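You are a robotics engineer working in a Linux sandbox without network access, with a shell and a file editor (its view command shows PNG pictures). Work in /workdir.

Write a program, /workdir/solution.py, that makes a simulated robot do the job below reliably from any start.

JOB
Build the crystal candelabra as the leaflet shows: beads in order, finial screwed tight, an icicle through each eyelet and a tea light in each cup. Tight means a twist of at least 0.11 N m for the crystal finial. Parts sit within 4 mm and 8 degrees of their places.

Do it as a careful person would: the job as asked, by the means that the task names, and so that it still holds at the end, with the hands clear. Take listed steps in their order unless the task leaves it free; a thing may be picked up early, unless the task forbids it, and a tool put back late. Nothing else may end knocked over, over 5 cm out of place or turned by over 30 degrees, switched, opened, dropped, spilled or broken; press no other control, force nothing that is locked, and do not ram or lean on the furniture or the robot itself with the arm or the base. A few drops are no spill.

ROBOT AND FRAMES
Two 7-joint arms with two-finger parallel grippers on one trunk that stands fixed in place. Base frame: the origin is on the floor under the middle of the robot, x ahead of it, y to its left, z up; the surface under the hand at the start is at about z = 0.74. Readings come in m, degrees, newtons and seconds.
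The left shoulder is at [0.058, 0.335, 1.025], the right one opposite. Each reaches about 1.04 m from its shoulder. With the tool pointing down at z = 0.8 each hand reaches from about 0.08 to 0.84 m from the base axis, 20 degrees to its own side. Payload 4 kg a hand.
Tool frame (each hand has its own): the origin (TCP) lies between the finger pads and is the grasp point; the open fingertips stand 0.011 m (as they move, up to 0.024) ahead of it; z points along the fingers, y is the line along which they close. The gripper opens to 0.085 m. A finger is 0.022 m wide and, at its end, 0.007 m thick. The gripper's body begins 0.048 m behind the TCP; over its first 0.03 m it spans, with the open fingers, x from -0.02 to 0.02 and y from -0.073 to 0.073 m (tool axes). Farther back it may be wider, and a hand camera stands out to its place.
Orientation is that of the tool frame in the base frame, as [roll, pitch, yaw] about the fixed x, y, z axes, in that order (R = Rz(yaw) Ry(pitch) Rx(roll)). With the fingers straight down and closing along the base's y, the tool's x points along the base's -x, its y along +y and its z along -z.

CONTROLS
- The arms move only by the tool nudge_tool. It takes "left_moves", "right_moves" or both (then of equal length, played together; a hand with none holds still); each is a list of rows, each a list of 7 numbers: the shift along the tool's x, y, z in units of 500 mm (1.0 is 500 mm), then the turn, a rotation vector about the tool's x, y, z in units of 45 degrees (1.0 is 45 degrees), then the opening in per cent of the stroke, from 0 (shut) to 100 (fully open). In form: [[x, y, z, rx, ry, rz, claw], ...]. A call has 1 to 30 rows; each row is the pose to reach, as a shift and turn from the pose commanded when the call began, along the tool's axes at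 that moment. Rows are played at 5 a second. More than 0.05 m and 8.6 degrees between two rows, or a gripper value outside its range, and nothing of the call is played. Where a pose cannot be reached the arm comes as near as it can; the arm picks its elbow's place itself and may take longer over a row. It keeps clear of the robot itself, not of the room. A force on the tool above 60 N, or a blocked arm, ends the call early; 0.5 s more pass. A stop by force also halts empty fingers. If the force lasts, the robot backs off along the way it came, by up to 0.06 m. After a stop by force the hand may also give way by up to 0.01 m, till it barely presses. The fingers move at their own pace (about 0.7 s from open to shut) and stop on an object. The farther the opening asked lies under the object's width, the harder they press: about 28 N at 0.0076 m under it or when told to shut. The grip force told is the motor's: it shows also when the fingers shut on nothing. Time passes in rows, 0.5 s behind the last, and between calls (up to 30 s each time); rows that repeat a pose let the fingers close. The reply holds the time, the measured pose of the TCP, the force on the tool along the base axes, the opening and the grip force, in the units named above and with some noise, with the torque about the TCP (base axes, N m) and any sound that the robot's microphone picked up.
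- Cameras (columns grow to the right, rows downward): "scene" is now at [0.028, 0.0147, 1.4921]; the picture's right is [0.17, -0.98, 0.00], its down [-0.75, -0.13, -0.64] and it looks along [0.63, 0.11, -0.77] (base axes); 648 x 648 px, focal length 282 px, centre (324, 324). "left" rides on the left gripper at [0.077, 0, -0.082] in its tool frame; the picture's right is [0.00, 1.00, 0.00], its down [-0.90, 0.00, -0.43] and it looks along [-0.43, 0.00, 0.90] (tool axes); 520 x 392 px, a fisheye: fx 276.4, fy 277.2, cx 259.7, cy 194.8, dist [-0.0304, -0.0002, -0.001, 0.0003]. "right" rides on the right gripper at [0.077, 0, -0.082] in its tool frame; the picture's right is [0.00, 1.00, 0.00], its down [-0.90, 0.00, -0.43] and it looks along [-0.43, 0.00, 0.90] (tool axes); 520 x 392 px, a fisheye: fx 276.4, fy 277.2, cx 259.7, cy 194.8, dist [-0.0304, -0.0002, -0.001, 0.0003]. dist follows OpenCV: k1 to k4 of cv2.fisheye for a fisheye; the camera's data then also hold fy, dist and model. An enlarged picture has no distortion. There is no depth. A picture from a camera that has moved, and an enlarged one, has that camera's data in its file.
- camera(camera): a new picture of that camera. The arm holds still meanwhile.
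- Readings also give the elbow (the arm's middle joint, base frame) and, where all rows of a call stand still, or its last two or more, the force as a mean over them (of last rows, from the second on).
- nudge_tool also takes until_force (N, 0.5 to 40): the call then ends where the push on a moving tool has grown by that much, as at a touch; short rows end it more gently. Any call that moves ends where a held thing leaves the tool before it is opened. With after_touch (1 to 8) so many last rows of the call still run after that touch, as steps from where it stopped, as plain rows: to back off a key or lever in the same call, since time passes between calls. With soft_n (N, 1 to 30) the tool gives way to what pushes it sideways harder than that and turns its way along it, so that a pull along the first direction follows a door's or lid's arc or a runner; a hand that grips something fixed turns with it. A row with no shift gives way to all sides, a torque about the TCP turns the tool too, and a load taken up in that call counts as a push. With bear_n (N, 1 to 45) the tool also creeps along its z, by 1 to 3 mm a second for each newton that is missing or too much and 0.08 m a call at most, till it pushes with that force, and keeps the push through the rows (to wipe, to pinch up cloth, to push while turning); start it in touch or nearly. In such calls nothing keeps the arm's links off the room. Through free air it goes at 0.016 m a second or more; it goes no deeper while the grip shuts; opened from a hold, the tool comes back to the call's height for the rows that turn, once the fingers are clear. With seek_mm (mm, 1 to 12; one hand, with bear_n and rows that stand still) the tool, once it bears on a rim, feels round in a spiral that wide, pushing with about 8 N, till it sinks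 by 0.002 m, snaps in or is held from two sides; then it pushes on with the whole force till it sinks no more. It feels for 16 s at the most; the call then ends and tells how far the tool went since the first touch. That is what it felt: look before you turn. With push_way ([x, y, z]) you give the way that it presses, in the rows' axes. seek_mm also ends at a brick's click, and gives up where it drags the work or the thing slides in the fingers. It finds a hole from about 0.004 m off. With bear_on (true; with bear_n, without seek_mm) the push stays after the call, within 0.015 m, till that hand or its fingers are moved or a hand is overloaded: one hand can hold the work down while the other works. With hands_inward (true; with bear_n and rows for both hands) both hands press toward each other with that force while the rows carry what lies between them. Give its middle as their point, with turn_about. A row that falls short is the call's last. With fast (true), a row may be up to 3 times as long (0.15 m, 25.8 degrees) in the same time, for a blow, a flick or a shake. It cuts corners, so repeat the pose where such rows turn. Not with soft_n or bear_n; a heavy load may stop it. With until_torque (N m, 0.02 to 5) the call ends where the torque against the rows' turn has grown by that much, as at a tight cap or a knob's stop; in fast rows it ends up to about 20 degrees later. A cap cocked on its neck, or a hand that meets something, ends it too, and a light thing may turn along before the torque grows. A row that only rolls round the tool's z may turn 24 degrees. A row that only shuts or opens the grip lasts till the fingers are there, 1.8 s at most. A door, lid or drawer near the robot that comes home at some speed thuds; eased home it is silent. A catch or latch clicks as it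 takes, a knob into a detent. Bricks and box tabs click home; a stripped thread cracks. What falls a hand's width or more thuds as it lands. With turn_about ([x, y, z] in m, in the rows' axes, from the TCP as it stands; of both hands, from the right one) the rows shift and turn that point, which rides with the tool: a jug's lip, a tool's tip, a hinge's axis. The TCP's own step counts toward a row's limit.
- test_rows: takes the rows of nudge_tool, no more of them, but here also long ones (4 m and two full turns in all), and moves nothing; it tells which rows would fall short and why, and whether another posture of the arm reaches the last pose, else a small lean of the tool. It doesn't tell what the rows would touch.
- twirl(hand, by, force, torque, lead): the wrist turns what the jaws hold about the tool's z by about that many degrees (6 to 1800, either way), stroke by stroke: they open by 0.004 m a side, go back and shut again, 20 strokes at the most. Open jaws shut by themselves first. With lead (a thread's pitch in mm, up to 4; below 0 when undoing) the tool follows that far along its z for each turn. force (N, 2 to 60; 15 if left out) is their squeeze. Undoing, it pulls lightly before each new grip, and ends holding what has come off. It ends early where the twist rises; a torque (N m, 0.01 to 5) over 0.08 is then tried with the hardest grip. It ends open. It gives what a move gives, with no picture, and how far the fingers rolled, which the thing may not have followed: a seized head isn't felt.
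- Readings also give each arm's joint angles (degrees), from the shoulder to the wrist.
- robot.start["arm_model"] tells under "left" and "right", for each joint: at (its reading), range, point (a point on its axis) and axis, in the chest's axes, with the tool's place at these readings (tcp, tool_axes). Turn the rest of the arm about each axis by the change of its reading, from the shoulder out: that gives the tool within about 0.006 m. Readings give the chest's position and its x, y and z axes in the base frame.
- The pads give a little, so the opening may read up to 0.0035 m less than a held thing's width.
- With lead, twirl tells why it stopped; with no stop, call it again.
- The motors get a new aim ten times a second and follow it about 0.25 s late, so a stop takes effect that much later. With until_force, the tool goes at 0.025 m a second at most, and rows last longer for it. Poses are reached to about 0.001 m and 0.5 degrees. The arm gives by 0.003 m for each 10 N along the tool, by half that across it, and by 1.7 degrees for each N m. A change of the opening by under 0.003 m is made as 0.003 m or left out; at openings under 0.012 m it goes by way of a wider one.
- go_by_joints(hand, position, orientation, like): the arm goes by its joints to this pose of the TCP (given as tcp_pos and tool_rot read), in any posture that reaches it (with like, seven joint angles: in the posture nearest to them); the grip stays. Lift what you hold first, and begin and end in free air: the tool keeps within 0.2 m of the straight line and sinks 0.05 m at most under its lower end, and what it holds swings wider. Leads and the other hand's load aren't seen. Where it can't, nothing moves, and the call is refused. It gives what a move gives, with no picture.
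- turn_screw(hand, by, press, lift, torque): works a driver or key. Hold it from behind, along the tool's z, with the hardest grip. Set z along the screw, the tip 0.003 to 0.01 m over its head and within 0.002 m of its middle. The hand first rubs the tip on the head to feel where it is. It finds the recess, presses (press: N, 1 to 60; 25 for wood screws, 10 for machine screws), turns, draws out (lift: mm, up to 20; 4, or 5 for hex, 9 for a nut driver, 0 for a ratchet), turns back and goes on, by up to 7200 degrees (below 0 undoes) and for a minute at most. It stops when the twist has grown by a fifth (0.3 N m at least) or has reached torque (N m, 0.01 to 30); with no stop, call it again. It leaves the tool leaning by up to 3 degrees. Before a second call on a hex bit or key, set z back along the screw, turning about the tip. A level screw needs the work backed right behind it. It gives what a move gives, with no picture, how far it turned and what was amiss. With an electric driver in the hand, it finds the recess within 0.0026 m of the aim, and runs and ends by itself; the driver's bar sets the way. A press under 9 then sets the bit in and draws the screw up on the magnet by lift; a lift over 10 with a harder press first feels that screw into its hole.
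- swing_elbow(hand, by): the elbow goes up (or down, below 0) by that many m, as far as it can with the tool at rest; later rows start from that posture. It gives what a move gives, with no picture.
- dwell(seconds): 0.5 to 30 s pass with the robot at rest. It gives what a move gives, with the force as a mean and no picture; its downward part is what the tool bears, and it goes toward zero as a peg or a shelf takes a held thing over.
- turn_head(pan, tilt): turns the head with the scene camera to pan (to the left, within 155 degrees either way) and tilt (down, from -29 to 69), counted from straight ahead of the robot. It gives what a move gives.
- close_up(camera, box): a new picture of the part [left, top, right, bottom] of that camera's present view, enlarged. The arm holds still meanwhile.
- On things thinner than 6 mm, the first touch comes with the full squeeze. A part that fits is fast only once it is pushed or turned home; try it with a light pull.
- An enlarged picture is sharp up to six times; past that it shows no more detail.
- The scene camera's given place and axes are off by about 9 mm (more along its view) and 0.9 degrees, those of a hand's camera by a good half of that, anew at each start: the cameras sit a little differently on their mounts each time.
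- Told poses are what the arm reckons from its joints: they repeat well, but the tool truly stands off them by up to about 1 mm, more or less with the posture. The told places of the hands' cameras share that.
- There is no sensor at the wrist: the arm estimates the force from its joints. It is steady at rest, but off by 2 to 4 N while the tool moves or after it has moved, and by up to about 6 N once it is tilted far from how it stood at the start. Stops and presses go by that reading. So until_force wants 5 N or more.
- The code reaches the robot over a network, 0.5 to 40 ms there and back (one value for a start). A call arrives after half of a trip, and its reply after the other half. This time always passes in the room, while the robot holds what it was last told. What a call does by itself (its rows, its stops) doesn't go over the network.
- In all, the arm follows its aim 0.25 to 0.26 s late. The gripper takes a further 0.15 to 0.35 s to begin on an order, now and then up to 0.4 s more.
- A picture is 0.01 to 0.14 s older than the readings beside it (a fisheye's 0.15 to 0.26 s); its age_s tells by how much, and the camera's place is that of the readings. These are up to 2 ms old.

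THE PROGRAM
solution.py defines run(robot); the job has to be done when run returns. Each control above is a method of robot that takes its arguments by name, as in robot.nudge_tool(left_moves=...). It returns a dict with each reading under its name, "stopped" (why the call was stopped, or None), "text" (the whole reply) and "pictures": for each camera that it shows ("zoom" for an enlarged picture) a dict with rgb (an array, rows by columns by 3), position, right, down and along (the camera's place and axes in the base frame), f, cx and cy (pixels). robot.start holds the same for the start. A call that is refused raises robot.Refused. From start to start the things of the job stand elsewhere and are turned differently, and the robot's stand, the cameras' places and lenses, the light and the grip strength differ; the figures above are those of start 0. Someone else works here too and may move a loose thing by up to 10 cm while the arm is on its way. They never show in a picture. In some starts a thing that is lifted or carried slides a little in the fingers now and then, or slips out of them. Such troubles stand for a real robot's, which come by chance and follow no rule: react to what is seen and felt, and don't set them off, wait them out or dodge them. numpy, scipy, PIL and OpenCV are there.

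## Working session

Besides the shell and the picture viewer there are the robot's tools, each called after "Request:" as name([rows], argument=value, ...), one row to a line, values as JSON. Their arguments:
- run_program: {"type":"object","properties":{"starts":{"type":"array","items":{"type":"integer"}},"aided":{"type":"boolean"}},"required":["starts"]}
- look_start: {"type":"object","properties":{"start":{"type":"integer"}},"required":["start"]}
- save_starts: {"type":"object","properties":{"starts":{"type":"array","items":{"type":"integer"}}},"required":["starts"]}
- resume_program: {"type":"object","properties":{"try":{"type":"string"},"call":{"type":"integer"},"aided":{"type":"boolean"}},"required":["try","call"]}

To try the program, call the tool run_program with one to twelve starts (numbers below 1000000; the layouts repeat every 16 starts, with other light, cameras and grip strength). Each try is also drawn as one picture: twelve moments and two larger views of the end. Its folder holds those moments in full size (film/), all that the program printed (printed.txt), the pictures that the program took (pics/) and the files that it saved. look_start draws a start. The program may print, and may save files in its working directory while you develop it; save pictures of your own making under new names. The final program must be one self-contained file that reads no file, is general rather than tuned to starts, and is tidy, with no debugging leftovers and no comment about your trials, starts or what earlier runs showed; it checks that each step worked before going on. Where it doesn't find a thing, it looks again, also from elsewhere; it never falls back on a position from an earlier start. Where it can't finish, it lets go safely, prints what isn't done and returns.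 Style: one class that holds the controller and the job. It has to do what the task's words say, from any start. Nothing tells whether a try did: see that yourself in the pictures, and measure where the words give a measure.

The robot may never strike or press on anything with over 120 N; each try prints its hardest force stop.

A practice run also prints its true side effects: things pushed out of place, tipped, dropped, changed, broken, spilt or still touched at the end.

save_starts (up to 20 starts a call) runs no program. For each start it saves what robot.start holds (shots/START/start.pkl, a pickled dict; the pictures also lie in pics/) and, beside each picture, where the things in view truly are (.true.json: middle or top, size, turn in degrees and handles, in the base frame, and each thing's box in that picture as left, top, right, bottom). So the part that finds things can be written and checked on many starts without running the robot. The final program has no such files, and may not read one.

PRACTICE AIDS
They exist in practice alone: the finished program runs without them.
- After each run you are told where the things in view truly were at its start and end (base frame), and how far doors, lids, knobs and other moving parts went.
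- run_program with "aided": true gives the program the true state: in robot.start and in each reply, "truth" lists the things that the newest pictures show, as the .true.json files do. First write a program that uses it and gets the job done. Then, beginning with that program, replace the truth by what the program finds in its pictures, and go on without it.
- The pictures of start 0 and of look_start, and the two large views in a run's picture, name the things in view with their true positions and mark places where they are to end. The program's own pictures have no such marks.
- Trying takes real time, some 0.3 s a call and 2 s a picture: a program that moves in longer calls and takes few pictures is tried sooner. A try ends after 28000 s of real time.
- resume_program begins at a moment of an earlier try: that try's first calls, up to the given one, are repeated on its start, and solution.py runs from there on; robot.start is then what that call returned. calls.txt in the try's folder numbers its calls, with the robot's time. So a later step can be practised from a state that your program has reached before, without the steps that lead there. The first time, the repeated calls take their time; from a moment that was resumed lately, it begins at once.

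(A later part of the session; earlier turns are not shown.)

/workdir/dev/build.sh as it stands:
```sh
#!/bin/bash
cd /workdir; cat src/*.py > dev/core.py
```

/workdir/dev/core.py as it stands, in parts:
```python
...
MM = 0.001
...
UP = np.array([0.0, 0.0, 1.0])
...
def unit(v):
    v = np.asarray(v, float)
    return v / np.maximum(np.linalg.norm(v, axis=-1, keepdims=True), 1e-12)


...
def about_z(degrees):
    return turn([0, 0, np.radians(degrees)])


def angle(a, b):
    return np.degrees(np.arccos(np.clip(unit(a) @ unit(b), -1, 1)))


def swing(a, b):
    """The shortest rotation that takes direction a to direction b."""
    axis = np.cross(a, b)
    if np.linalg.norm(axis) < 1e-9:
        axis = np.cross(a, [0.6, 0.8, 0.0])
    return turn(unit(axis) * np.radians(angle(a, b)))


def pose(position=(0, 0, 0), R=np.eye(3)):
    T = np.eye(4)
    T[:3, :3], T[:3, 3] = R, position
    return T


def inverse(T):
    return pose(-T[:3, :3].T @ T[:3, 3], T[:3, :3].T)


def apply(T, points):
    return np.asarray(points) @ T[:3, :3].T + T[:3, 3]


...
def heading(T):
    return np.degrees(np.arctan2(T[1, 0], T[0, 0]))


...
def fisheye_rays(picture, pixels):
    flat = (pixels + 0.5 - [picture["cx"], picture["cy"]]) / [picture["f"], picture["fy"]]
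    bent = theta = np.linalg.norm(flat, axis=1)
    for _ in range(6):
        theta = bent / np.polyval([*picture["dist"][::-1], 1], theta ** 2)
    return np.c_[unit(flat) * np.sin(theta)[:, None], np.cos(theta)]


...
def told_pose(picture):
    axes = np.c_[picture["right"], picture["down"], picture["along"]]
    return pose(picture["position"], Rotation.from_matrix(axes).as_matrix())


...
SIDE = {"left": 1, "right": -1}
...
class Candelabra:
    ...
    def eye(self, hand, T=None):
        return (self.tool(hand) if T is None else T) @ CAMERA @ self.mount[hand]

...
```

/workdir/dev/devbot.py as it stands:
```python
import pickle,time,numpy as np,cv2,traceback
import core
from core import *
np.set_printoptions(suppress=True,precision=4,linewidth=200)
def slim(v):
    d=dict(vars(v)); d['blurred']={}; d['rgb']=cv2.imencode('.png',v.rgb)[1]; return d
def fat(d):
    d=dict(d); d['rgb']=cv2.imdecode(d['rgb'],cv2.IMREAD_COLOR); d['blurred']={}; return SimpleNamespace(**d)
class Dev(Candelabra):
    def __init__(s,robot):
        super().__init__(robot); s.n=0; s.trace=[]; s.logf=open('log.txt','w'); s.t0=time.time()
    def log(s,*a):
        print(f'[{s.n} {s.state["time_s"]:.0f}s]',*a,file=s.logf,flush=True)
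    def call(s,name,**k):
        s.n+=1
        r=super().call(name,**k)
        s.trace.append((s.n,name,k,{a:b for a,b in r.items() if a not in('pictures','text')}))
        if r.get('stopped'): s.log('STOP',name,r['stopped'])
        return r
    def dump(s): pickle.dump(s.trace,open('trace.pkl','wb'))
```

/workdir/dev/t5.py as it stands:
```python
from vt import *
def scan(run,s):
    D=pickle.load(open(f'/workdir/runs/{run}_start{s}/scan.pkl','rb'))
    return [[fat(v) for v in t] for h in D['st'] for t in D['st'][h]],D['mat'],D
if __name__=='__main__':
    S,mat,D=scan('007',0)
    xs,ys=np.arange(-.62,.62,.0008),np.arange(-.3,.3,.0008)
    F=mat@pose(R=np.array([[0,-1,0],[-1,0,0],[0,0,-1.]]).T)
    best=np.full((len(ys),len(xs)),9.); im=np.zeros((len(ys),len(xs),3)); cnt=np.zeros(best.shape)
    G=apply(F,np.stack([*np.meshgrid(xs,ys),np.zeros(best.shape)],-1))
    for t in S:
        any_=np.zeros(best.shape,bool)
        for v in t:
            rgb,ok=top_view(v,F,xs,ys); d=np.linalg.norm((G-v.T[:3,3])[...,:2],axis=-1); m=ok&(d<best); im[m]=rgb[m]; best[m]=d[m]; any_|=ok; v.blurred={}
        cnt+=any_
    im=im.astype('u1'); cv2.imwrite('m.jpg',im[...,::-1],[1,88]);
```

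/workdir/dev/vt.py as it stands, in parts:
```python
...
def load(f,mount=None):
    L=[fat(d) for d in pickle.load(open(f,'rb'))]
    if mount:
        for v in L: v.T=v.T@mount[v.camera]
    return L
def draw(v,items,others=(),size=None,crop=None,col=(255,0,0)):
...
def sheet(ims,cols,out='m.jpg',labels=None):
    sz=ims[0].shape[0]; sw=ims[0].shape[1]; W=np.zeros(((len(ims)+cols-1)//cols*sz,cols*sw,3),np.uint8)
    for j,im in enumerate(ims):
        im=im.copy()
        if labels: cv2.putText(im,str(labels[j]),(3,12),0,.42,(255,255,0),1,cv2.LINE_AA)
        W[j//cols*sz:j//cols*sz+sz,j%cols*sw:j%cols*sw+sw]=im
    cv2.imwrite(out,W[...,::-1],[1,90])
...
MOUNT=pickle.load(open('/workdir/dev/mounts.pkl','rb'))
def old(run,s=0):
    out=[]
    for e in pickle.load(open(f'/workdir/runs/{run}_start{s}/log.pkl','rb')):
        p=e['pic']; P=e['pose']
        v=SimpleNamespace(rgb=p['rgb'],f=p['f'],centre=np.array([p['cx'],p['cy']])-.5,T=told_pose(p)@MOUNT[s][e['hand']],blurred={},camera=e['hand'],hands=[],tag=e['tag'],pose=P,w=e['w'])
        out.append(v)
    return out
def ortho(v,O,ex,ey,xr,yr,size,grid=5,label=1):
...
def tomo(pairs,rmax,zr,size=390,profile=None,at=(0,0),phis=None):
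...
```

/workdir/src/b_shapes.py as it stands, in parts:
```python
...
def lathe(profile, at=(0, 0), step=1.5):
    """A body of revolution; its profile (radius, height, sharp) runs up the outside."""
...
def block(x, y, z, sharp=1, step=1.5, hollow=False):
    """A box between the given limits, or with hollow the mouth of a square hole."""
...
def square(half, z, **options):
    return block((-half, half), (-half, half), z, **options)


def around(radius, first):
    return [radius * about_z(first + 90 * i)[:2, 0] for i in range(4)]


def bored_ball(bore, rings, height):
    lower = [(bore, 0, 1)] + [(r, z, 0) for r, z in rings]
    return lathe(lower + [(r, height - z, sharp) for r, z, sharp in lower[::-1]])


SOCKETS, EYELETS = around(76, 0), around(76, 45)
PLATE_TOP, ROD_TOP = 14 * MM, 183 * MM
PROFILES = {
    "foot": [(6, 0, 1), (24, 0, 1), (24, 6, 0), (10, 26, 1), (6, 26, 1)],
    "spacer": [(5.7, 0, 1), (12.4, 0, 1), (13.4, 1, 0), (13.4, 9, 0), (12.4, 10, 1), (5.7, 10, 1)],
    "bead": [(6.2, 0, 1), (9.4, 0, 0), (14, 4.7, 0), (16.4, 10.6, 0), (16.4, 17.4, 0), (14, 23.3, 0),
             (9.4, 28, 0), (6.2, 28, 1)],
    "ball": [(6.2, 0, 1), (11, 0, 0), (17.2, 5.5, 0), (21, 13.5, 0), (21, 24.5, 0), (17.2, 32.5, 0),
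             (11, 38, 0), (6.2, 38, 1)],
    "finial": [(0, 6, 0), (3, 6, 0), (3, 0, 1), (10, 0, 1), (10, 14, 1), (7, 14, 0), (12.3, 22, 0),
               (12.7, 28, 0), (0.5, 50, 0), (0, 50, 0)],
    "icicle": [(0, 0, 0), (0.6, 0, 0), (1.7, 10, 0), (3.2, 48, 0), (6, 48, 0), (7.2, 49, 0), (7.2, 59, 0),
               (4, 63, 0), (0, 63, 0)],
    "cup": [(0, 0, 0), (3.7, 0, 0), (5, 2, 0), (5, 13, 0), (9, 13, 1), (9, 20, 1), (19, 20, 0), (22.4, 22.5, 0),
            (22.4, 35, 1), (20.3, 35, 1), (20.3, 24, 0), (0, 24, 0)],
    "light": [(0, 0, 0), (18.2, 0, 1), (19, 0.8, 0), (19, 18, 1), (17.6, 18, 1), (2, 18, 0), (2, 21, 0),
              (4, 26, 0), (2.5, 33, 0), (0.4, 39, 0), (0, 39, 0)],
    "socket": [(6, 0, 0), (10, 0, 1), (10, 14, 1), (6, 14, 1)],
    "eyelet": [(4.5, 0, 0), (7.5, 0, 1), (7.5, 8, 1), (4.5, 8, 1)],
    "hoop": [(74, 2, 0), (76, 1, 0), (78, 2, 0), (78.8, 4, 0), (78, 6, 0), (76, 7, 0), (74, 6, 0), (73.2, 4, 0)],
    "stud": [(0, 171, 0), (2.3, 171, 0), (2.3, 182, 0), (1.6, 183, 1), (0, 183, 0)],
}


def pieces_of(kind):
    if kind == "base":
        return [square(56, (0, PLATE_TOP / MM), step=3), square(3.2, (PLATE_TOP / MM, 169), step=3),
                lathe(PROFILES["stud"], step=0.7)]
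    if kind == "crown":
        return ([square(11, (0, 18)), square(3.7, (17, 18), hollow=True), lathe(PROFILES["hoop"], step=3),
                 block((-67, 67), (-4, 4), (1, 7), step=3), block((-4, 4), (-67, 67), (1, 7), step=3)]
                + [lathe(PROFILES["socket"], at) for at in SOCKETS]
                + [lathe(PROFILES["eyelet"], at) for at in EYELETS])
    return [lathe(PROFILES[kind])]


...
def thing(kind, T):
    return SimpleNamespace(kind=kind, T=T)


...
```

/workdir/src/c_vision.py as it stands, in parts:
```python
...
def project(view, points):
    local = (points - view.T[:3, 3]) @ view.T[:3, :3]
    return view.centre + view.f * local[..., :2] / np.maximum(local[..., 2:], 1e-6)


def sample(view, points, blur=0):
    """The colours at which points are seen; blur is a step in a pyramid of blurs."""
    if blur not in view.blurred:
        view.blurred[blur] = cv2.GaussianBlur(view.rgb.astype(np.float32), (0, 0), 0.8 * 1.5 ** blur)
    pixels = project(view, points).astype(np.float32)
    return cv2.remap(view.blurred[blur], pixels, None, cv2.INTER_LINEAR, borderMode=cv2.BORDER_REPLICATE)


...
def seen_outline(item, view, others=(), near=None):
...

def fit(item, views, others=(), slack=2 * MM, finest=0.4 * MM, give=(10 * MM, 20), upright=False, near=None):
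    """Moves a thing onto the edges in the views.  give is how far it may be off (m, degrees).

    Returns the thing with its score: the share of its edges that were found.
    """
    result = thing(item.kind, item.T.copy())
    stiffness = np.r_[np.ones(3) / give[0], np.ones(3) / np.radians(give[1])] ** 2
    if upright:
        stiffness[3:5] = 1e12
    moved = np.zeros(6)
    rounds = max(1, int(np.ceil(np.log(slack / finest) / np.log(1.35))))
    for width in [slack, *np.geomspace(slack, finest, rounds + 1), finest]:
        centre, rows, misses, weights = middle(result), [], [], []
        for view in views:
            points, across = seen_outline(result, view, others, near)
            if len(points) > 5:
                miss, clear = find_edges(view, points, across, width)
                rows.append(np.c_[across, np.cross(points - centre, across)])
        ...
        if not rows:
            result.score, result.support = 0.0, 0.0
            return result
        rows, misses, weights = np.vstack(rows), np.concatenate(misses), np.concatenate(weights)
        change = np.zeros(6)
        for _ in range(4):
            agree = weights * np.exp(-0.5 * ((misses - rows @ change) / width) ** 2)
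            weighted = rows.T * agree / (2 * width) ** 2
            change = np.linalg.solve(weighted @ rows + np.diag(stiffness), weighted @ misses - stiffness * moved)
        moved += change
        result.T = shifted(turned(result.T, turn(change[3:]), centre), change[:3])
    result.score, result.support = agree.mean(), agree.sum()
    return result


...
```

View /workdir/m.jpg

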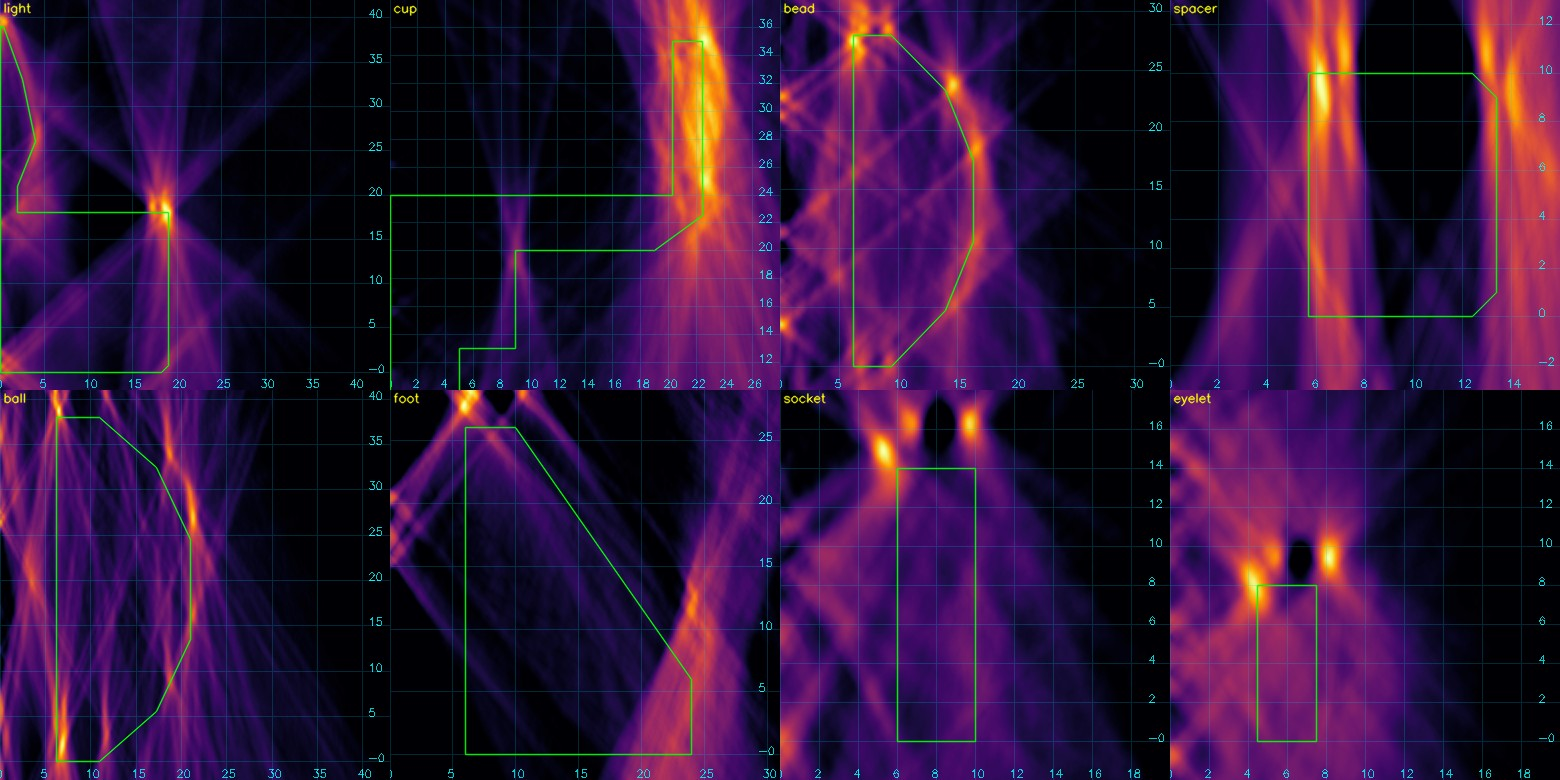

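```bash
cd /workdir && python - <<'EOF'
p='src/c_vision.py'; s=open(p).read()
a=s.index('def fit('); b=s.index('    moved = np.zeros(6)')
s=s[:a]+'''def leeway(shift, degrees, R=np.eye(3)):
    """The stiffness of a guess that may be off by so much along and about the axes R."""
    axes = np.kron(np.eye(2), R)
    return axes @ np.diag(np.r_[np.ones(3) / shift, np.ones(3) / np.radians(degrees)] ** 2) @ axes.T


FREE, UPRIGHT = leeway(10 * MM, 20), leeway([10 * MM, 10 * MM, MM], [0.001, 0.001, 20])


def fit(item, views, others=(), slack=2 * MM, finest=0.4 * MM, stiffness=FREE, near=None):
    """Moves a thing onto the edges in the views; its score is the share of them that is found."""
    result = thing(item.kind, item.T.copy())
'''+s[b:]
s=s.replace('weighted @ rows + np.diag(stiffness), weighted @ misses - stiffness * moved','weighted @ rows + stiffness, weighted @ misses - stiffness @ moved')
open(p,'w').write(s)
p='src/b_shapes.py'; s=open(p).read()
a=s.index('PROFILES = {'); b=s.index('def pieces_of')
s=s[:a]+'''PROFILES = {
    "foot": [(5.7, 0, 1), (24, 0, 1), (24, 7, 1), (10, 26, 1), (6.7, 26, 1), (5.7, 25, 1)],
    "spacer": mirrored([(6.2, 1, 1), (7.2, 0, 1), (13, 0, 1), (14, 1, 1)], 10),
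    "bead": mirrored([(6.2, 0.8, 1), (7, 0, 0), (9.5, 0, 0), (14.2, 4.5, 0), (16.5, 10.6, 0)], 28),
    "ball": mirrored([(6.2, 0.8, 0), (7, 0, 1), (11, 0, 0), (17.6, 6.1, 0), (21.3, 14.4, 0)], 38),
    "finial": [(0, 6, 0), (3, 6, 0), (3, 0, 1), (10, 0, 1), (10, 14, 1), (7, 14, 0), (12.3, 22, 0),
               (12.7, 28, 0), (0.5, 50, 0), (0, 50, 0)],
    "icicle": [(0, 0, 0), (0.6, 0, 0), (1.2, 10, 0), (3.2, 48, 0), (6.4, 48, 0), (7.2, 49, 0), (7.2, 59, 0),
               (4, 63, 0), (0, 63, 0)],
    "cup": [(0, 0, 0), (3.7, 0, 0), (5, 2, 0), (5, 13, 0), (9, 13, 1), (9, 19.5, 1), (19, 20.5, 0), (22.5, 23, 0),
            (22.5, 35, 1), (20.3, 35, 1), (20.3, 24, 0), (0, 24, 0)],
    "light": [(0, 0, 0), (18.2, 0, 1), (18.9, 0.8, 0), (18.9, 17.8, 1), (17.2, 18, 1), (2, 18, 0), (2, 21, 0),
              (4, 26, 0), (2.5, 33, 0), (0.4, 39, 0), (0, 39, 0)],
    "socket": [(5.3, 0, 0), (9.7, 0, 1), (9.7, 15, 1), (6.6, 15, 1), (5.3, 13.7, 1)],
    "eyelet": [(4.2, 0, 0), (8.2, 0, 1), (8.2, 8, 1), (5.3, 8, 1), (4.2, 6.9, 1)],
    "hoop": [(75, 2, 0), (77, 1, 0), (79, 2, 0), (79.8, 4, 0), (79, 6, 0), (77, 7, 0), (75, 6, 0), (74.2, 4, 0)],
    "stud": [(0, 171, 0), (2.3, 171, 0), (2.3, 182, 0), (1.6, 183, 1), (0, 183, 0)],
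}


'''+s[b:]
a=s.index('def bored_ball'); b=s.index('SOCKETS, EYELETS')
s=s[:a]+'''def mirrored(lower, height):
    return lower + [(radius, height - z, sharp) for radius, z, sharp in lower[::-1]]


'''+s[b:]
s=s.replace('around(76, 0), around(76, 45)','around(77.5, 0), around(77.5, 45)').replace('14 * MM, 183','13 * MM, 183')
open(p,'w').write(s)
EOF
dev/build.sh; cat > dev/t6.py <<'EOF'
from vt import *
A=load('runs/014_start0/pics.pkl'); B=load('runs/010_start11/pics.pkl',MOUNT[11]); O=old('003'); O4=old('004')
def sel(tag): return [v for v in A if v.tag==tag]
ims=[];lab=[]; FL=leeway([.01,.01,1e-6],[.001,.001,20])
for kind,p,vs,r,zr in [('cup',(.569,-.111,.748),sel('cup')+O[4:6],25,(10,38)),('bead',(.432,-.057,.748),sel('bead')+O[8:10],20,(-2,31)),
    ('spacer',(.649,-.032,.748),O[2:4],16,(-3,13)),('ball',(.729,-.246,.748),O[6:8],24,(-2,41)),('foot',(.564,.001,.748),B[0:2],27,(-2,29))]:
    f=fit(thing(kind,pose(p)),vs,stiffness=UPRIGHT); print(kind,(f.T[:3,3]-p)*1e3,round(f.score,2))
    ims.append(tomo([(v,f.T) for v in vs],r,zr,profile=PROFILES[kind])); lab.append(kind)
cr=thing('crown',pose((.614,.319,.748),about_z(2))); vs=sel('hub')+sel('socket')+sel('eyelet')
f=fit(cr,vs,stiffness=FL); print('crown',f.T[:3,3],heading(f.T),f.score)
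for kind,at in (('socket',SOCKETS[2]),('eyelet',EYELETS[2])):
    g=fit(thing(kind,f.T@pose([*at*MM,0])),sel(kind),stiffness=UPRIGHT); q=(inverse(f.T)@g.T)[:3,3]*1e3; print(kind,q,np.hypot(*q[:2]),g.score); g.T[2,3]=f.T[2,3]
    ims.append(tomo([(v,g.T) for v in sel(kind)],14,(-2,18),profile=PROFILES[kind])); lab.append(kind)
ex,ey=f.T[:3,0],f.T[:3,1]
ims.append(ortho(sel('hub')[1],f.T[:3,3]+UP*.018,ex,ey,(-18,18),(-18,18),390,2,2)); 
ims.append(ortho(sel('hub')[3],f.T[:3,3]+UP*.018,ex,ey,(-18,18),(-18,18),390,2,2)); 
ims+= [draw(sel('hub')[i],[f],size=390) for i in (0,2)]+[draw(sel('socket')[0],[f],size=390)]
sheet(ims,4)
EOF
python dev/t6.py
```

```text
cup [-0.3019 -0.1136  0.9794] 0.58
bead [ 0.2037 -0.96    0.8842] 0.62
spacer [0.8237 0.0042 0.6528] 0.78
ball [0.5401 0.0533 0.9595] 0.48
foot [ 1.5834 -0.911   2.2746] 0.49
crown [0.6127 0.3178 0.748 ] 1.583368164280297 0.5050575564637863
socket [-77.4708   0.2759   0.1368] 77.47132362897712 0.6855098644874906
eyelet [-54.5909 -54.9233   0.2572] 77.43856573889126 0.6705310255339901
```

View /workdir/m.jpg

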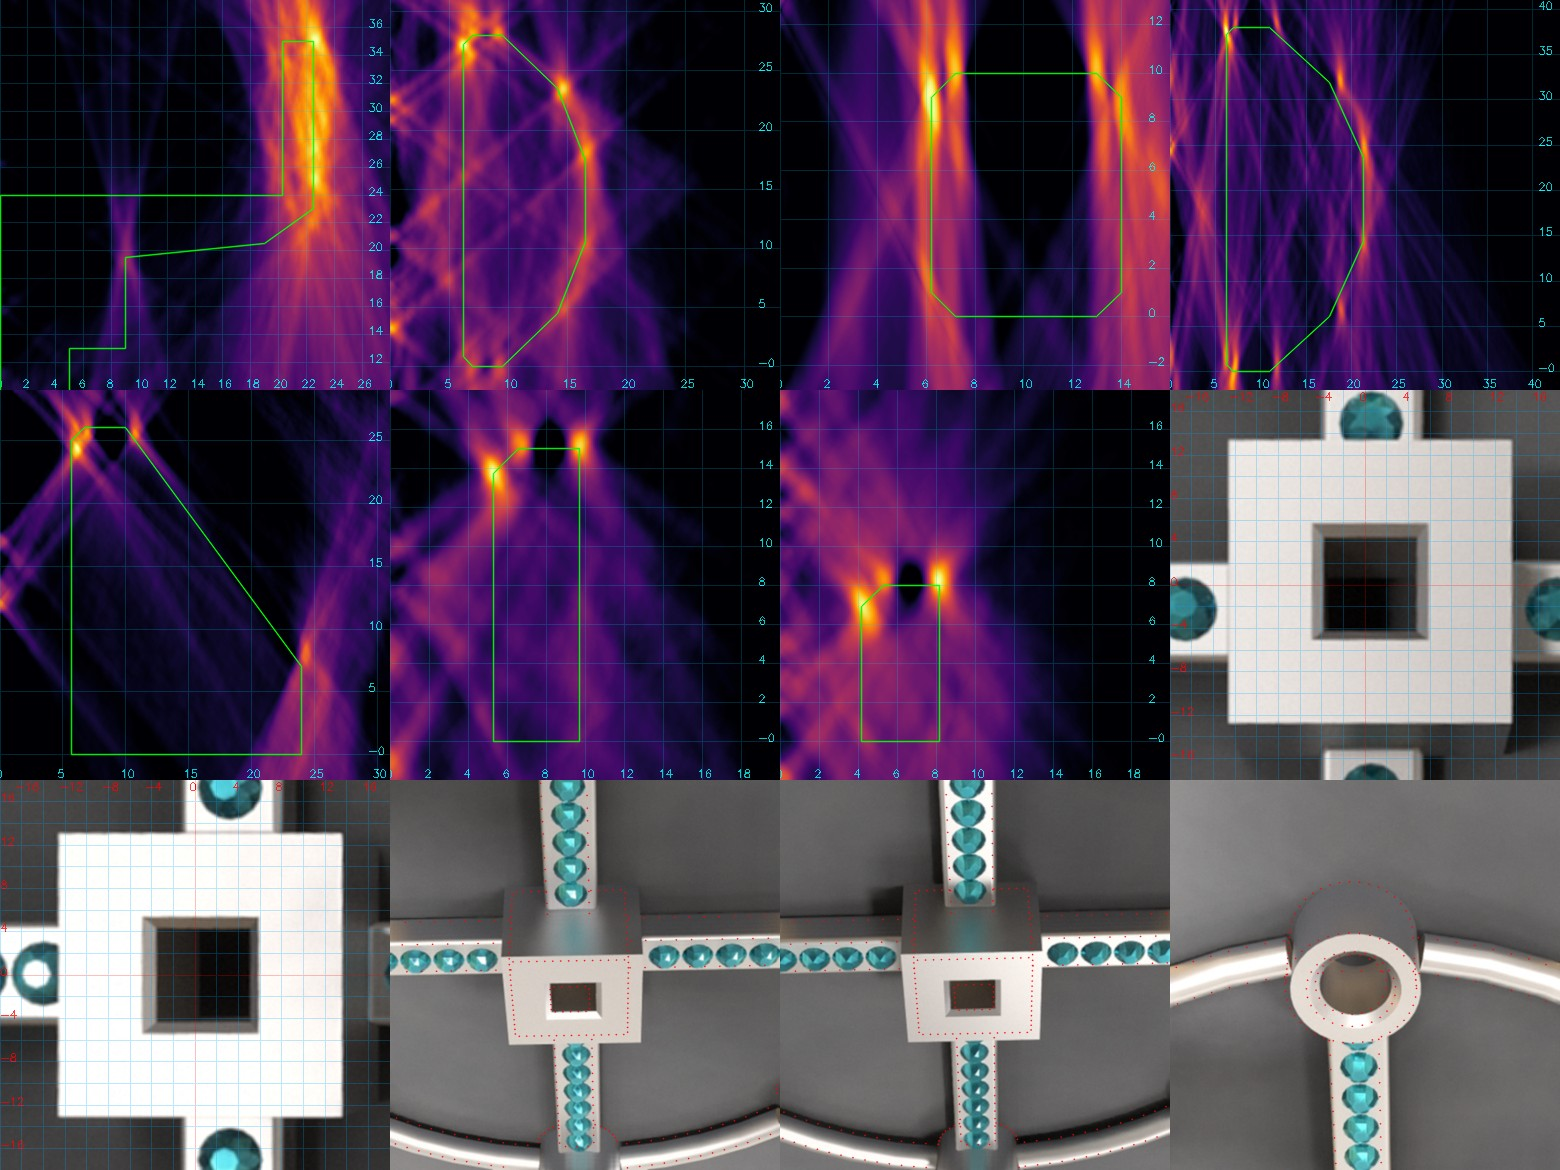

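```bash
cd /workdir && python - <<'EOF'
p='src/b_shapes.py'; s=open(p).read()
s=s.replace('[(5.7, 0, 1), (24, 0, 1), (24, 7, 1), (10, 26, 1), (6.7, 26, 1), (5.7, 25, 1)]','[(6.2, 0, 1), (25, 0, 1), (25, 7, 1), (11, 26, 1), (7.2, 26, 1), (6.2, 25, 1)]')
s=s.replace('(11, 0, 0), (17.6, 6.1, 0)','(11.5, 0, 0), (18.5, 5.7, 0)').replace('(14.2, 4.5, 0)','(14.5, 4.5, 0)')
s=s.replace('''[square(11, (0, 18)), square(3.7, (17, 18), hollow=True), lathe(PROFILES["hoop"], step=3),
                 block((-67, 67), (-4, 4), (1, 7), step=3), block((-4, 4), (-67, 67), (1, 7), step=3)]''','''[square(13, (0, 18)), square(5.3, (17, 18), hollow=True), square(4.3, (16, 17), hollow=True),
                 block((-68, 68), (-4.5, 4.5), (0, 8), step=3), block((-4.5, 4.5), (-68, 68), (0, 8), step=3),
                 lathe(PROFILES["hoop"], step=3)]''')
s=s.replace('[(75, 2, 0), (77, 1, 0), (79, 2, 0), (79.8, 4, 0), (79, 6, 0), (77, 7, 0), (75, 6, 0), (74.2, 4, 0)]','[(77.5 + 3.2 * np.sin(a), 4 - 3.2 * np.cos(a), 0) for a in np.arange(12) * np.pi / 6]')
open(p,'w').write(s)
EOF
dev/build.sh; cat > dev/t7.py <<'EOF'
from vt import *
A=load('runs/014_start0/pics.pkl'); O=old('003'); O4=old('004')
def sel(tag): return [v for v in A if v.tag==tag]
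ims=[]; B=pose((.586,.063,.748),about_z(2))
def side(v,O,ax,xr,yr,size=390,g=2,l=2):
    d=v.T[:3,3]-O; ex=unit(np.cross(ax,d)); print(v.tag,np.round(d,3)); return ortho(v,O,ex,ax,xr,yr,size,g,l)
for v in (A[49],O4[7],O4[9],O4[11]): ims.append(side(v,B[:3,3]+UP*.17,UP,(-16,16),(-15,17)))
for v in (A[50],O4[8]):
    k=np.argmax([(v.T[:3,3]-B[:3,3])@a for a in (B[:3,0],B[:3,1],-B[:3,0],-B[:3,1])]); n=about_z(90*k)@B[:3,0]
    ims.append(ortho(v,B[:3,3]+n*.057,np.cross(UP,n),UP,(30,66),(-8,28),390,2,2))
for v in (A[50],A[51]): ims.append(ortho(v,B[:3,3]+UP*.013,B[:3,0],B[:3,1],(-66,66),(-66,66),390,10,1))
vs=sel('finial')+O[:2]
f=thing('finial',pose((.567,-.038,.758),swing(UP,unit([.86,-.5,.08]))))
f=fit(f,vs,slack=6*MM); f=fit(f,vs); print(f.T,f.score)
ims.append(tomo([(v,f.T) for v in vs],20,(-3,55),profile=PROFILES['finial']))
for v in (vs[0],vs[2],vs[4]): ims.append(side(v,f.T[:3,3],f.T[:3,2],(-29,29),(-3,55),g=5,l=1))
sheet(ims,4)
EOF
python dev/t7.py
```

```text
rod [ 0.    -0.191  0.071]
rod [-0.191 -0.003  0.039]
rod [-0.137  0.133  0.038]
rod [-0.009  0.191  0.039]
[[ 0.1993  0.4863  0.8508  0.5658]
 [ 0.2359  0.8189 -0.5233 -0.0372]
 [-0.9511  0.305   0.0485  0.7628]
 [ 0.      0.      0.      1.    ]] 0.39294766770043477
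finial [0.02  0.053 0.23 ]
finial [ 0.064 -0.061  0.23 ]
fin [-0.08   0.001  0.179]
```

View /workdir/m.jpg

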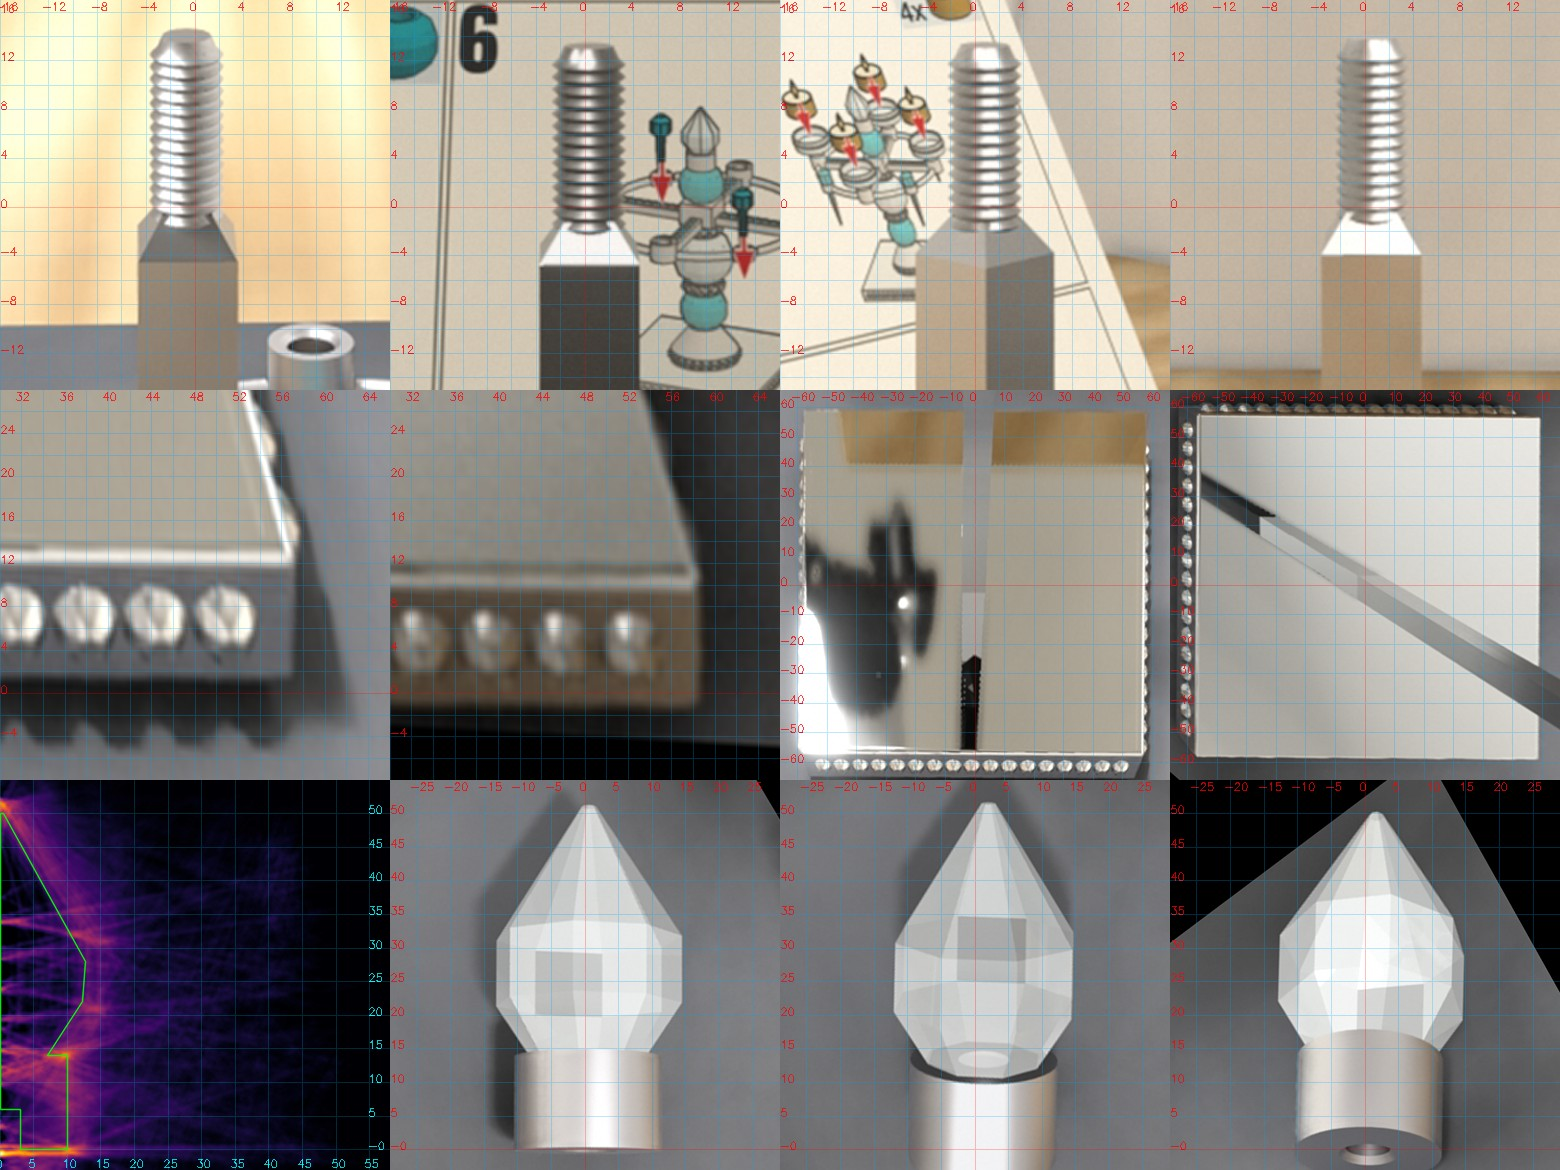

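```bash
cd /workdir && python - <<'EOF'
p='src/b_shapes.py'; s=open(p).read()
s=s.replace('''[(0, 6, 0), (3, 6, 0), (3, 0, 1), (10, 0, 1), (10, 14, 1), (7, 14, 0), (12.3, 22, 0),
               (12.7, 28, 0), (0.5, 50, 0), (0, 50, 0)]''','''[(0, 12, 0), (3.2, 12, 0), (3.2, 1, 1), (4.2, 0, 1), (11, 0, 1), (11, 14, 1), (8.7, 14, 0),
               (13.5, 21, 0), (13.6, 31.5, 0), (0.8, 51.5, 0), (0, 51.5, 0)]''')
s=s.replace('[(0, 171, 0), (2.3, 171, 0), (2.3, 182, 0), (1.6, 183, 1), (0, 183, 0)]','[(0, 169, 0), (2.75, 169, 0), (2.9, 181.5, 0), (1.8, 183, 1), (0, 183, 0)]')
s=s.replace('square(56, (0, PLATE_TOP / MM), step=3), square(3.2, (PLATE_TOP / MM, 169), step=3)','square(58, (0, 12.5), step=3), square(4, (12.5, 166))')
open(p,'w').write(s)
EOF
dev/build.sh; cat > dev/t8.py <<'EOF'
from vt import *
from t5 import scan
import glob,json
from PIL import Image
def pic(f):
    d=json.load(open(f[:-4]+'.json')); d={k:(np.array(v) if isinstance(v,list) else v) for k,v in d.items()}; d['rgb']=np.array(Image.open(f).convert('RGB')); return d
def cloud(run,s,hand,mount):
    P=[pic(f) for f in sorted(glob.glob(f'runs/{run}_start{s}/pics/*_{hand}.png'))]; P=[p for p in P if 'dist' in p]
    sift,m=cv2.SIFT_create(1500,contrastThreshold=.02),cv2.BFMatcher(); F=[]
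    for p in P:
        k,d=sift.detectAndCompute(cv2.resize(cv2.cvtColor(p['rgb'],cv2.COLOR_RGB2GRAY),None,fx=2,fy=2,interpolation=2),None)
        T=told_pose(p)@mount; F.append((T[:3,3],fisheye_rays(p,np.array([a.pt for a in k])/2-.375)@T[:3,:3].T,d))
    out=[]
    for A,B in combinations(F,2):
        for a,b in m.knnMatch(A[2],B[2],k=2):
            if a.distance<.75*b.distance:
                u,w=A[1][a.queryIdx],B[1][a.trainIdx]; t=np.linalg.lstsq(np.c_[u,-w],B[0]-A[0],rcond=None)[0]; X,Y=A[0]+t[0]*u,B[0]+t[1]*w
                if np.linalg.norm(X-Y)<.0007 and angle(u,w)>10 and t.min()>.1: out.append(X)
    return np.array(out),P
if __name__=='__main__':
  ims=[]
  for run,s in [('007',0),('012',10),('012',11),('012',1),('012',4),('012',6),('012',8)]:
    S,mat,D=scan(run,s); X=np.vstack([cloud(run,s,h,D['mount'][h])[0] for h in SIDE]); L=apply(inverse(mat),X)
    K=X[(L[:,0]>.18)&(L[:,0]<.45)&(abs(L[:,1]+.05)<.3)&(L[:,2]>.01)&(L[:,2]<.35)]
    f=least_squares(lambda q:(K[:,0]-q[0]-q[1]*K[:,1]-q[2]*(K[:,2]-.74))/.001,[.8,0,.3],loss='cauchy').x
    n=unit([1,-f[1],-f[2]]); ey=unit(np.cross(UP,n)); ez=np.cross(n,ey); O=np.array([f[0]+f[1]*mat[1,3],mat[1,3],.74])
    print(s,len(K),'lean',np.degrees(np.arcsin(-n[2])).round(1),'yaw',round(np.degrees(np.arctan2(n[1],n[0]))-heading(mat),1),'x',apply(inverse(mat),O).round(3),'z',K[:,2].max().round(2))
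    sc=pic(sorted(glob.glob(f'runs/{run}_start{s}/pics/*scene.png'))[1]); v=SimpleNamespace(rgb=sc['rgb'],f=sc['f'],centre=np.array([sc['cx'],sc['cy']])-.5,T=told_pose(sc))
    ims.append(ortho(v,O,-ey,ez,(-250,350),(-100,500),390,50,2))
  sheet(ims,4)
EOF
python dev/t8.py
```

```text
0 2149 lean 29.9 yaw -1.0 x [ 0.208 -0.006 -0.008] z 0.98
10 1760 lean 29.8 yaw 3.2 x [ 0.195 -0.049 -0.008] z 0.97
11 1533 lean 29.8 yaw -11.0 x [ 0.237  0.012 -0.008] z 0.98
1 1488 lean 30.2 yaw -10.2 x [ 0.246  0.017 -0.008] z 0.98
4 1477 lean 29.8 yaw -2.4 x [ 0.243 -0.056 -0.008] z 0.96
6 1147 lean 29.9 yaw 5.8 x [ 0.228  0.016 -0.008] z 1.01
8 1924 lean 29.7 yaw 3.1 x [ 0.228 -0.028 -0.008] z 0.99
```

View /workdir/m.jpg

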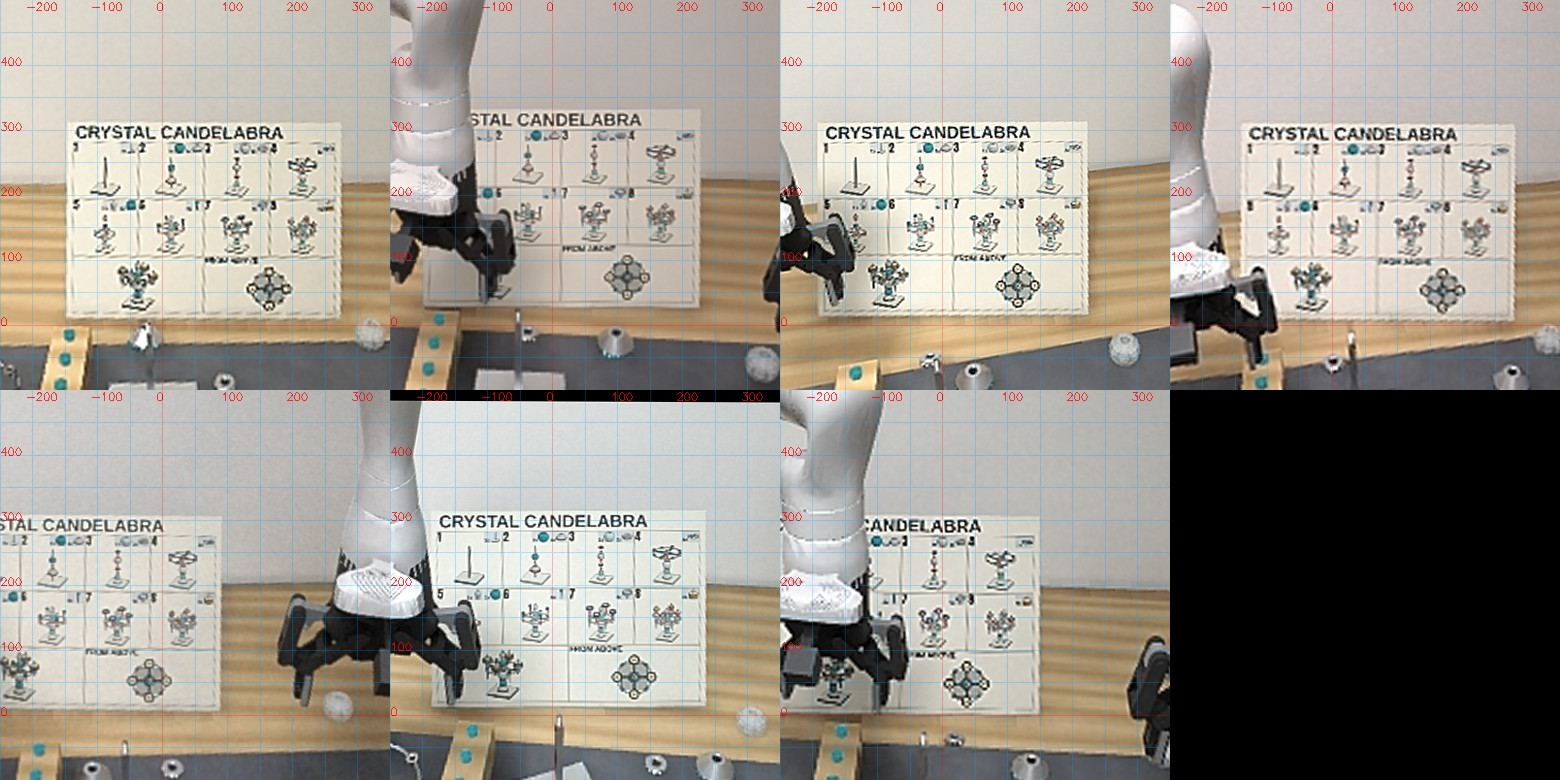

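```bash
cd /workdir && python - <<'EOF'
p='src/b_shapes.py'; s=open(p).read()
s=s.replace('''def pieces_of(kind):
''','''BLOCKS = {"mat": ((-160, 160), (-380, 380), (-8, 0)), "leaflet": ((0, 6), (-210, 210), (0, 310)),
          "icicle rack": ((-84, 84), (-22, 22), (0, 57)), "cup rack": ((-22, 22), (-132, 132), (0, 18))}


def pieces_of(kind):
    if kind in BLOCKS:
        return [block(*BLOCKS[kind], step=4)]
''')
open(p,'w').write(s)
p='src/c_vision.py'; s=open(p).read()
s=s.replace('''        view.blurred[blur] = cv2.GaussianBlur(view.rgb.astype(np.float32), (0, 0), 0.8 * 1.5 ** blur)
    pixels = project(view, points).astype(np.float32)
    return cv2.remap(view.blurred[blur], pixels, None, cv2.INTER_LINEAR, borderMode=cv2.BORDER_REPLICATE)''','''        view.blurred[blur] = cv2.GaussianBlur(view.rgb, (0, 0), 0.8 * 1.5 ** blur)[::1 + blur // 2, ::1 + blur // 2].copy()
    pixels = (project(view, points) / (1 + blur // 2)).astype(np.float32)
    colours = cv2.remap(view.blurred[blur], pixels, None, cv2.INTER_LINEAR, borderMode=cv2.BORDER_REPLICATE)
    return colours.astype(np.float32)''')
open(p,'w').write(s)
EOF
dev/build.sh; cat > dev/t9.py <<'EOF'
from vt import *
from t5 import scan
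ims=[]
for run,s in [('007',0),('012',10),('012',11),('012',1),('012',6)]:
    S,mat,D=scan(run,s); V=[v for t in S for v in t]; t=time.time()
    m=fit(thing('mat',mat),V,slack=12*MM,finest=1.5*MM,stiffness=leeway([.02,.02,.001],[.001,.001,5])); print(s,(inverse(mat)@m.T)[:3,3],round(heading(m.T)-heading(mat),2),round(m.score,2),time.time()-t)
    for kind,p in (('icicle rack',(.055,.112,0)),('cup rack',(-.078,-.225,0))):
        r=fit(thing(kind,m.T@pose(p)),V,slack=6*MM,finest=1*MM,stiffness=leeway([.02,.02,.01],[.001,.001,5])); q=inverse(m.T)@r.T; print('   ',kind,q[:3,3]*1e3,round(heading(q),1),round(r.score,2))
        if s==0:
            c=[v for v in V if len(seen_outline(r,v)[0])>45][:4]
            ims+=[draw(v,[r],size=390) for v in c]
sheet(ims,4)
EOF
python dev/t9.py
```

```text
0 [-0.002  -0.0007 -0.0002] 0.0 0.79 2.7686400413513184
    icicle rack [ 54.2894 110.0513   0.7394] -0.1 0.49
    cup rack [ -74.9675 -221.7766    2.4563] -0.1 0.79
10 [-0.0203  0.0035 -0.0015] -0.09 0.79 2.854576826095581
    icicle rack [ 54.899  109.5689   1.0072] -0.1 0.52
    cup rack [ -74.8493 -222.1087    2.7106] 0.1 0.8
11 [-0.0116  0.0136 -0.0006] 0.12 0.87 1.6966755390167236
    icicle rack [ 54.9415 110.2178  -0.1661] 0.0 0.52
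    cup rack [ -74.9358 -222.0018    2.3037] -0.1 0.78
1 [ 0.0002  0.014  -0.0007] -0.06 0.79 1.9343674182891846
    icicle rack [ 54.5302 109.5253  -0.416 ] -0.1 0.51
    cup rack [ -74.6222 -222.6048    2.0537] 0.0 0.79
6 [-0.004   0.0066 -0.0002] -0.37 0.84 1.941664695739746
    icicle rack [ 54.9191 109.8897  -0.1701] -0.1 0.51
    cup rack [ -74.8315 -221.9654    1.978 ] 0.0 0.75
```

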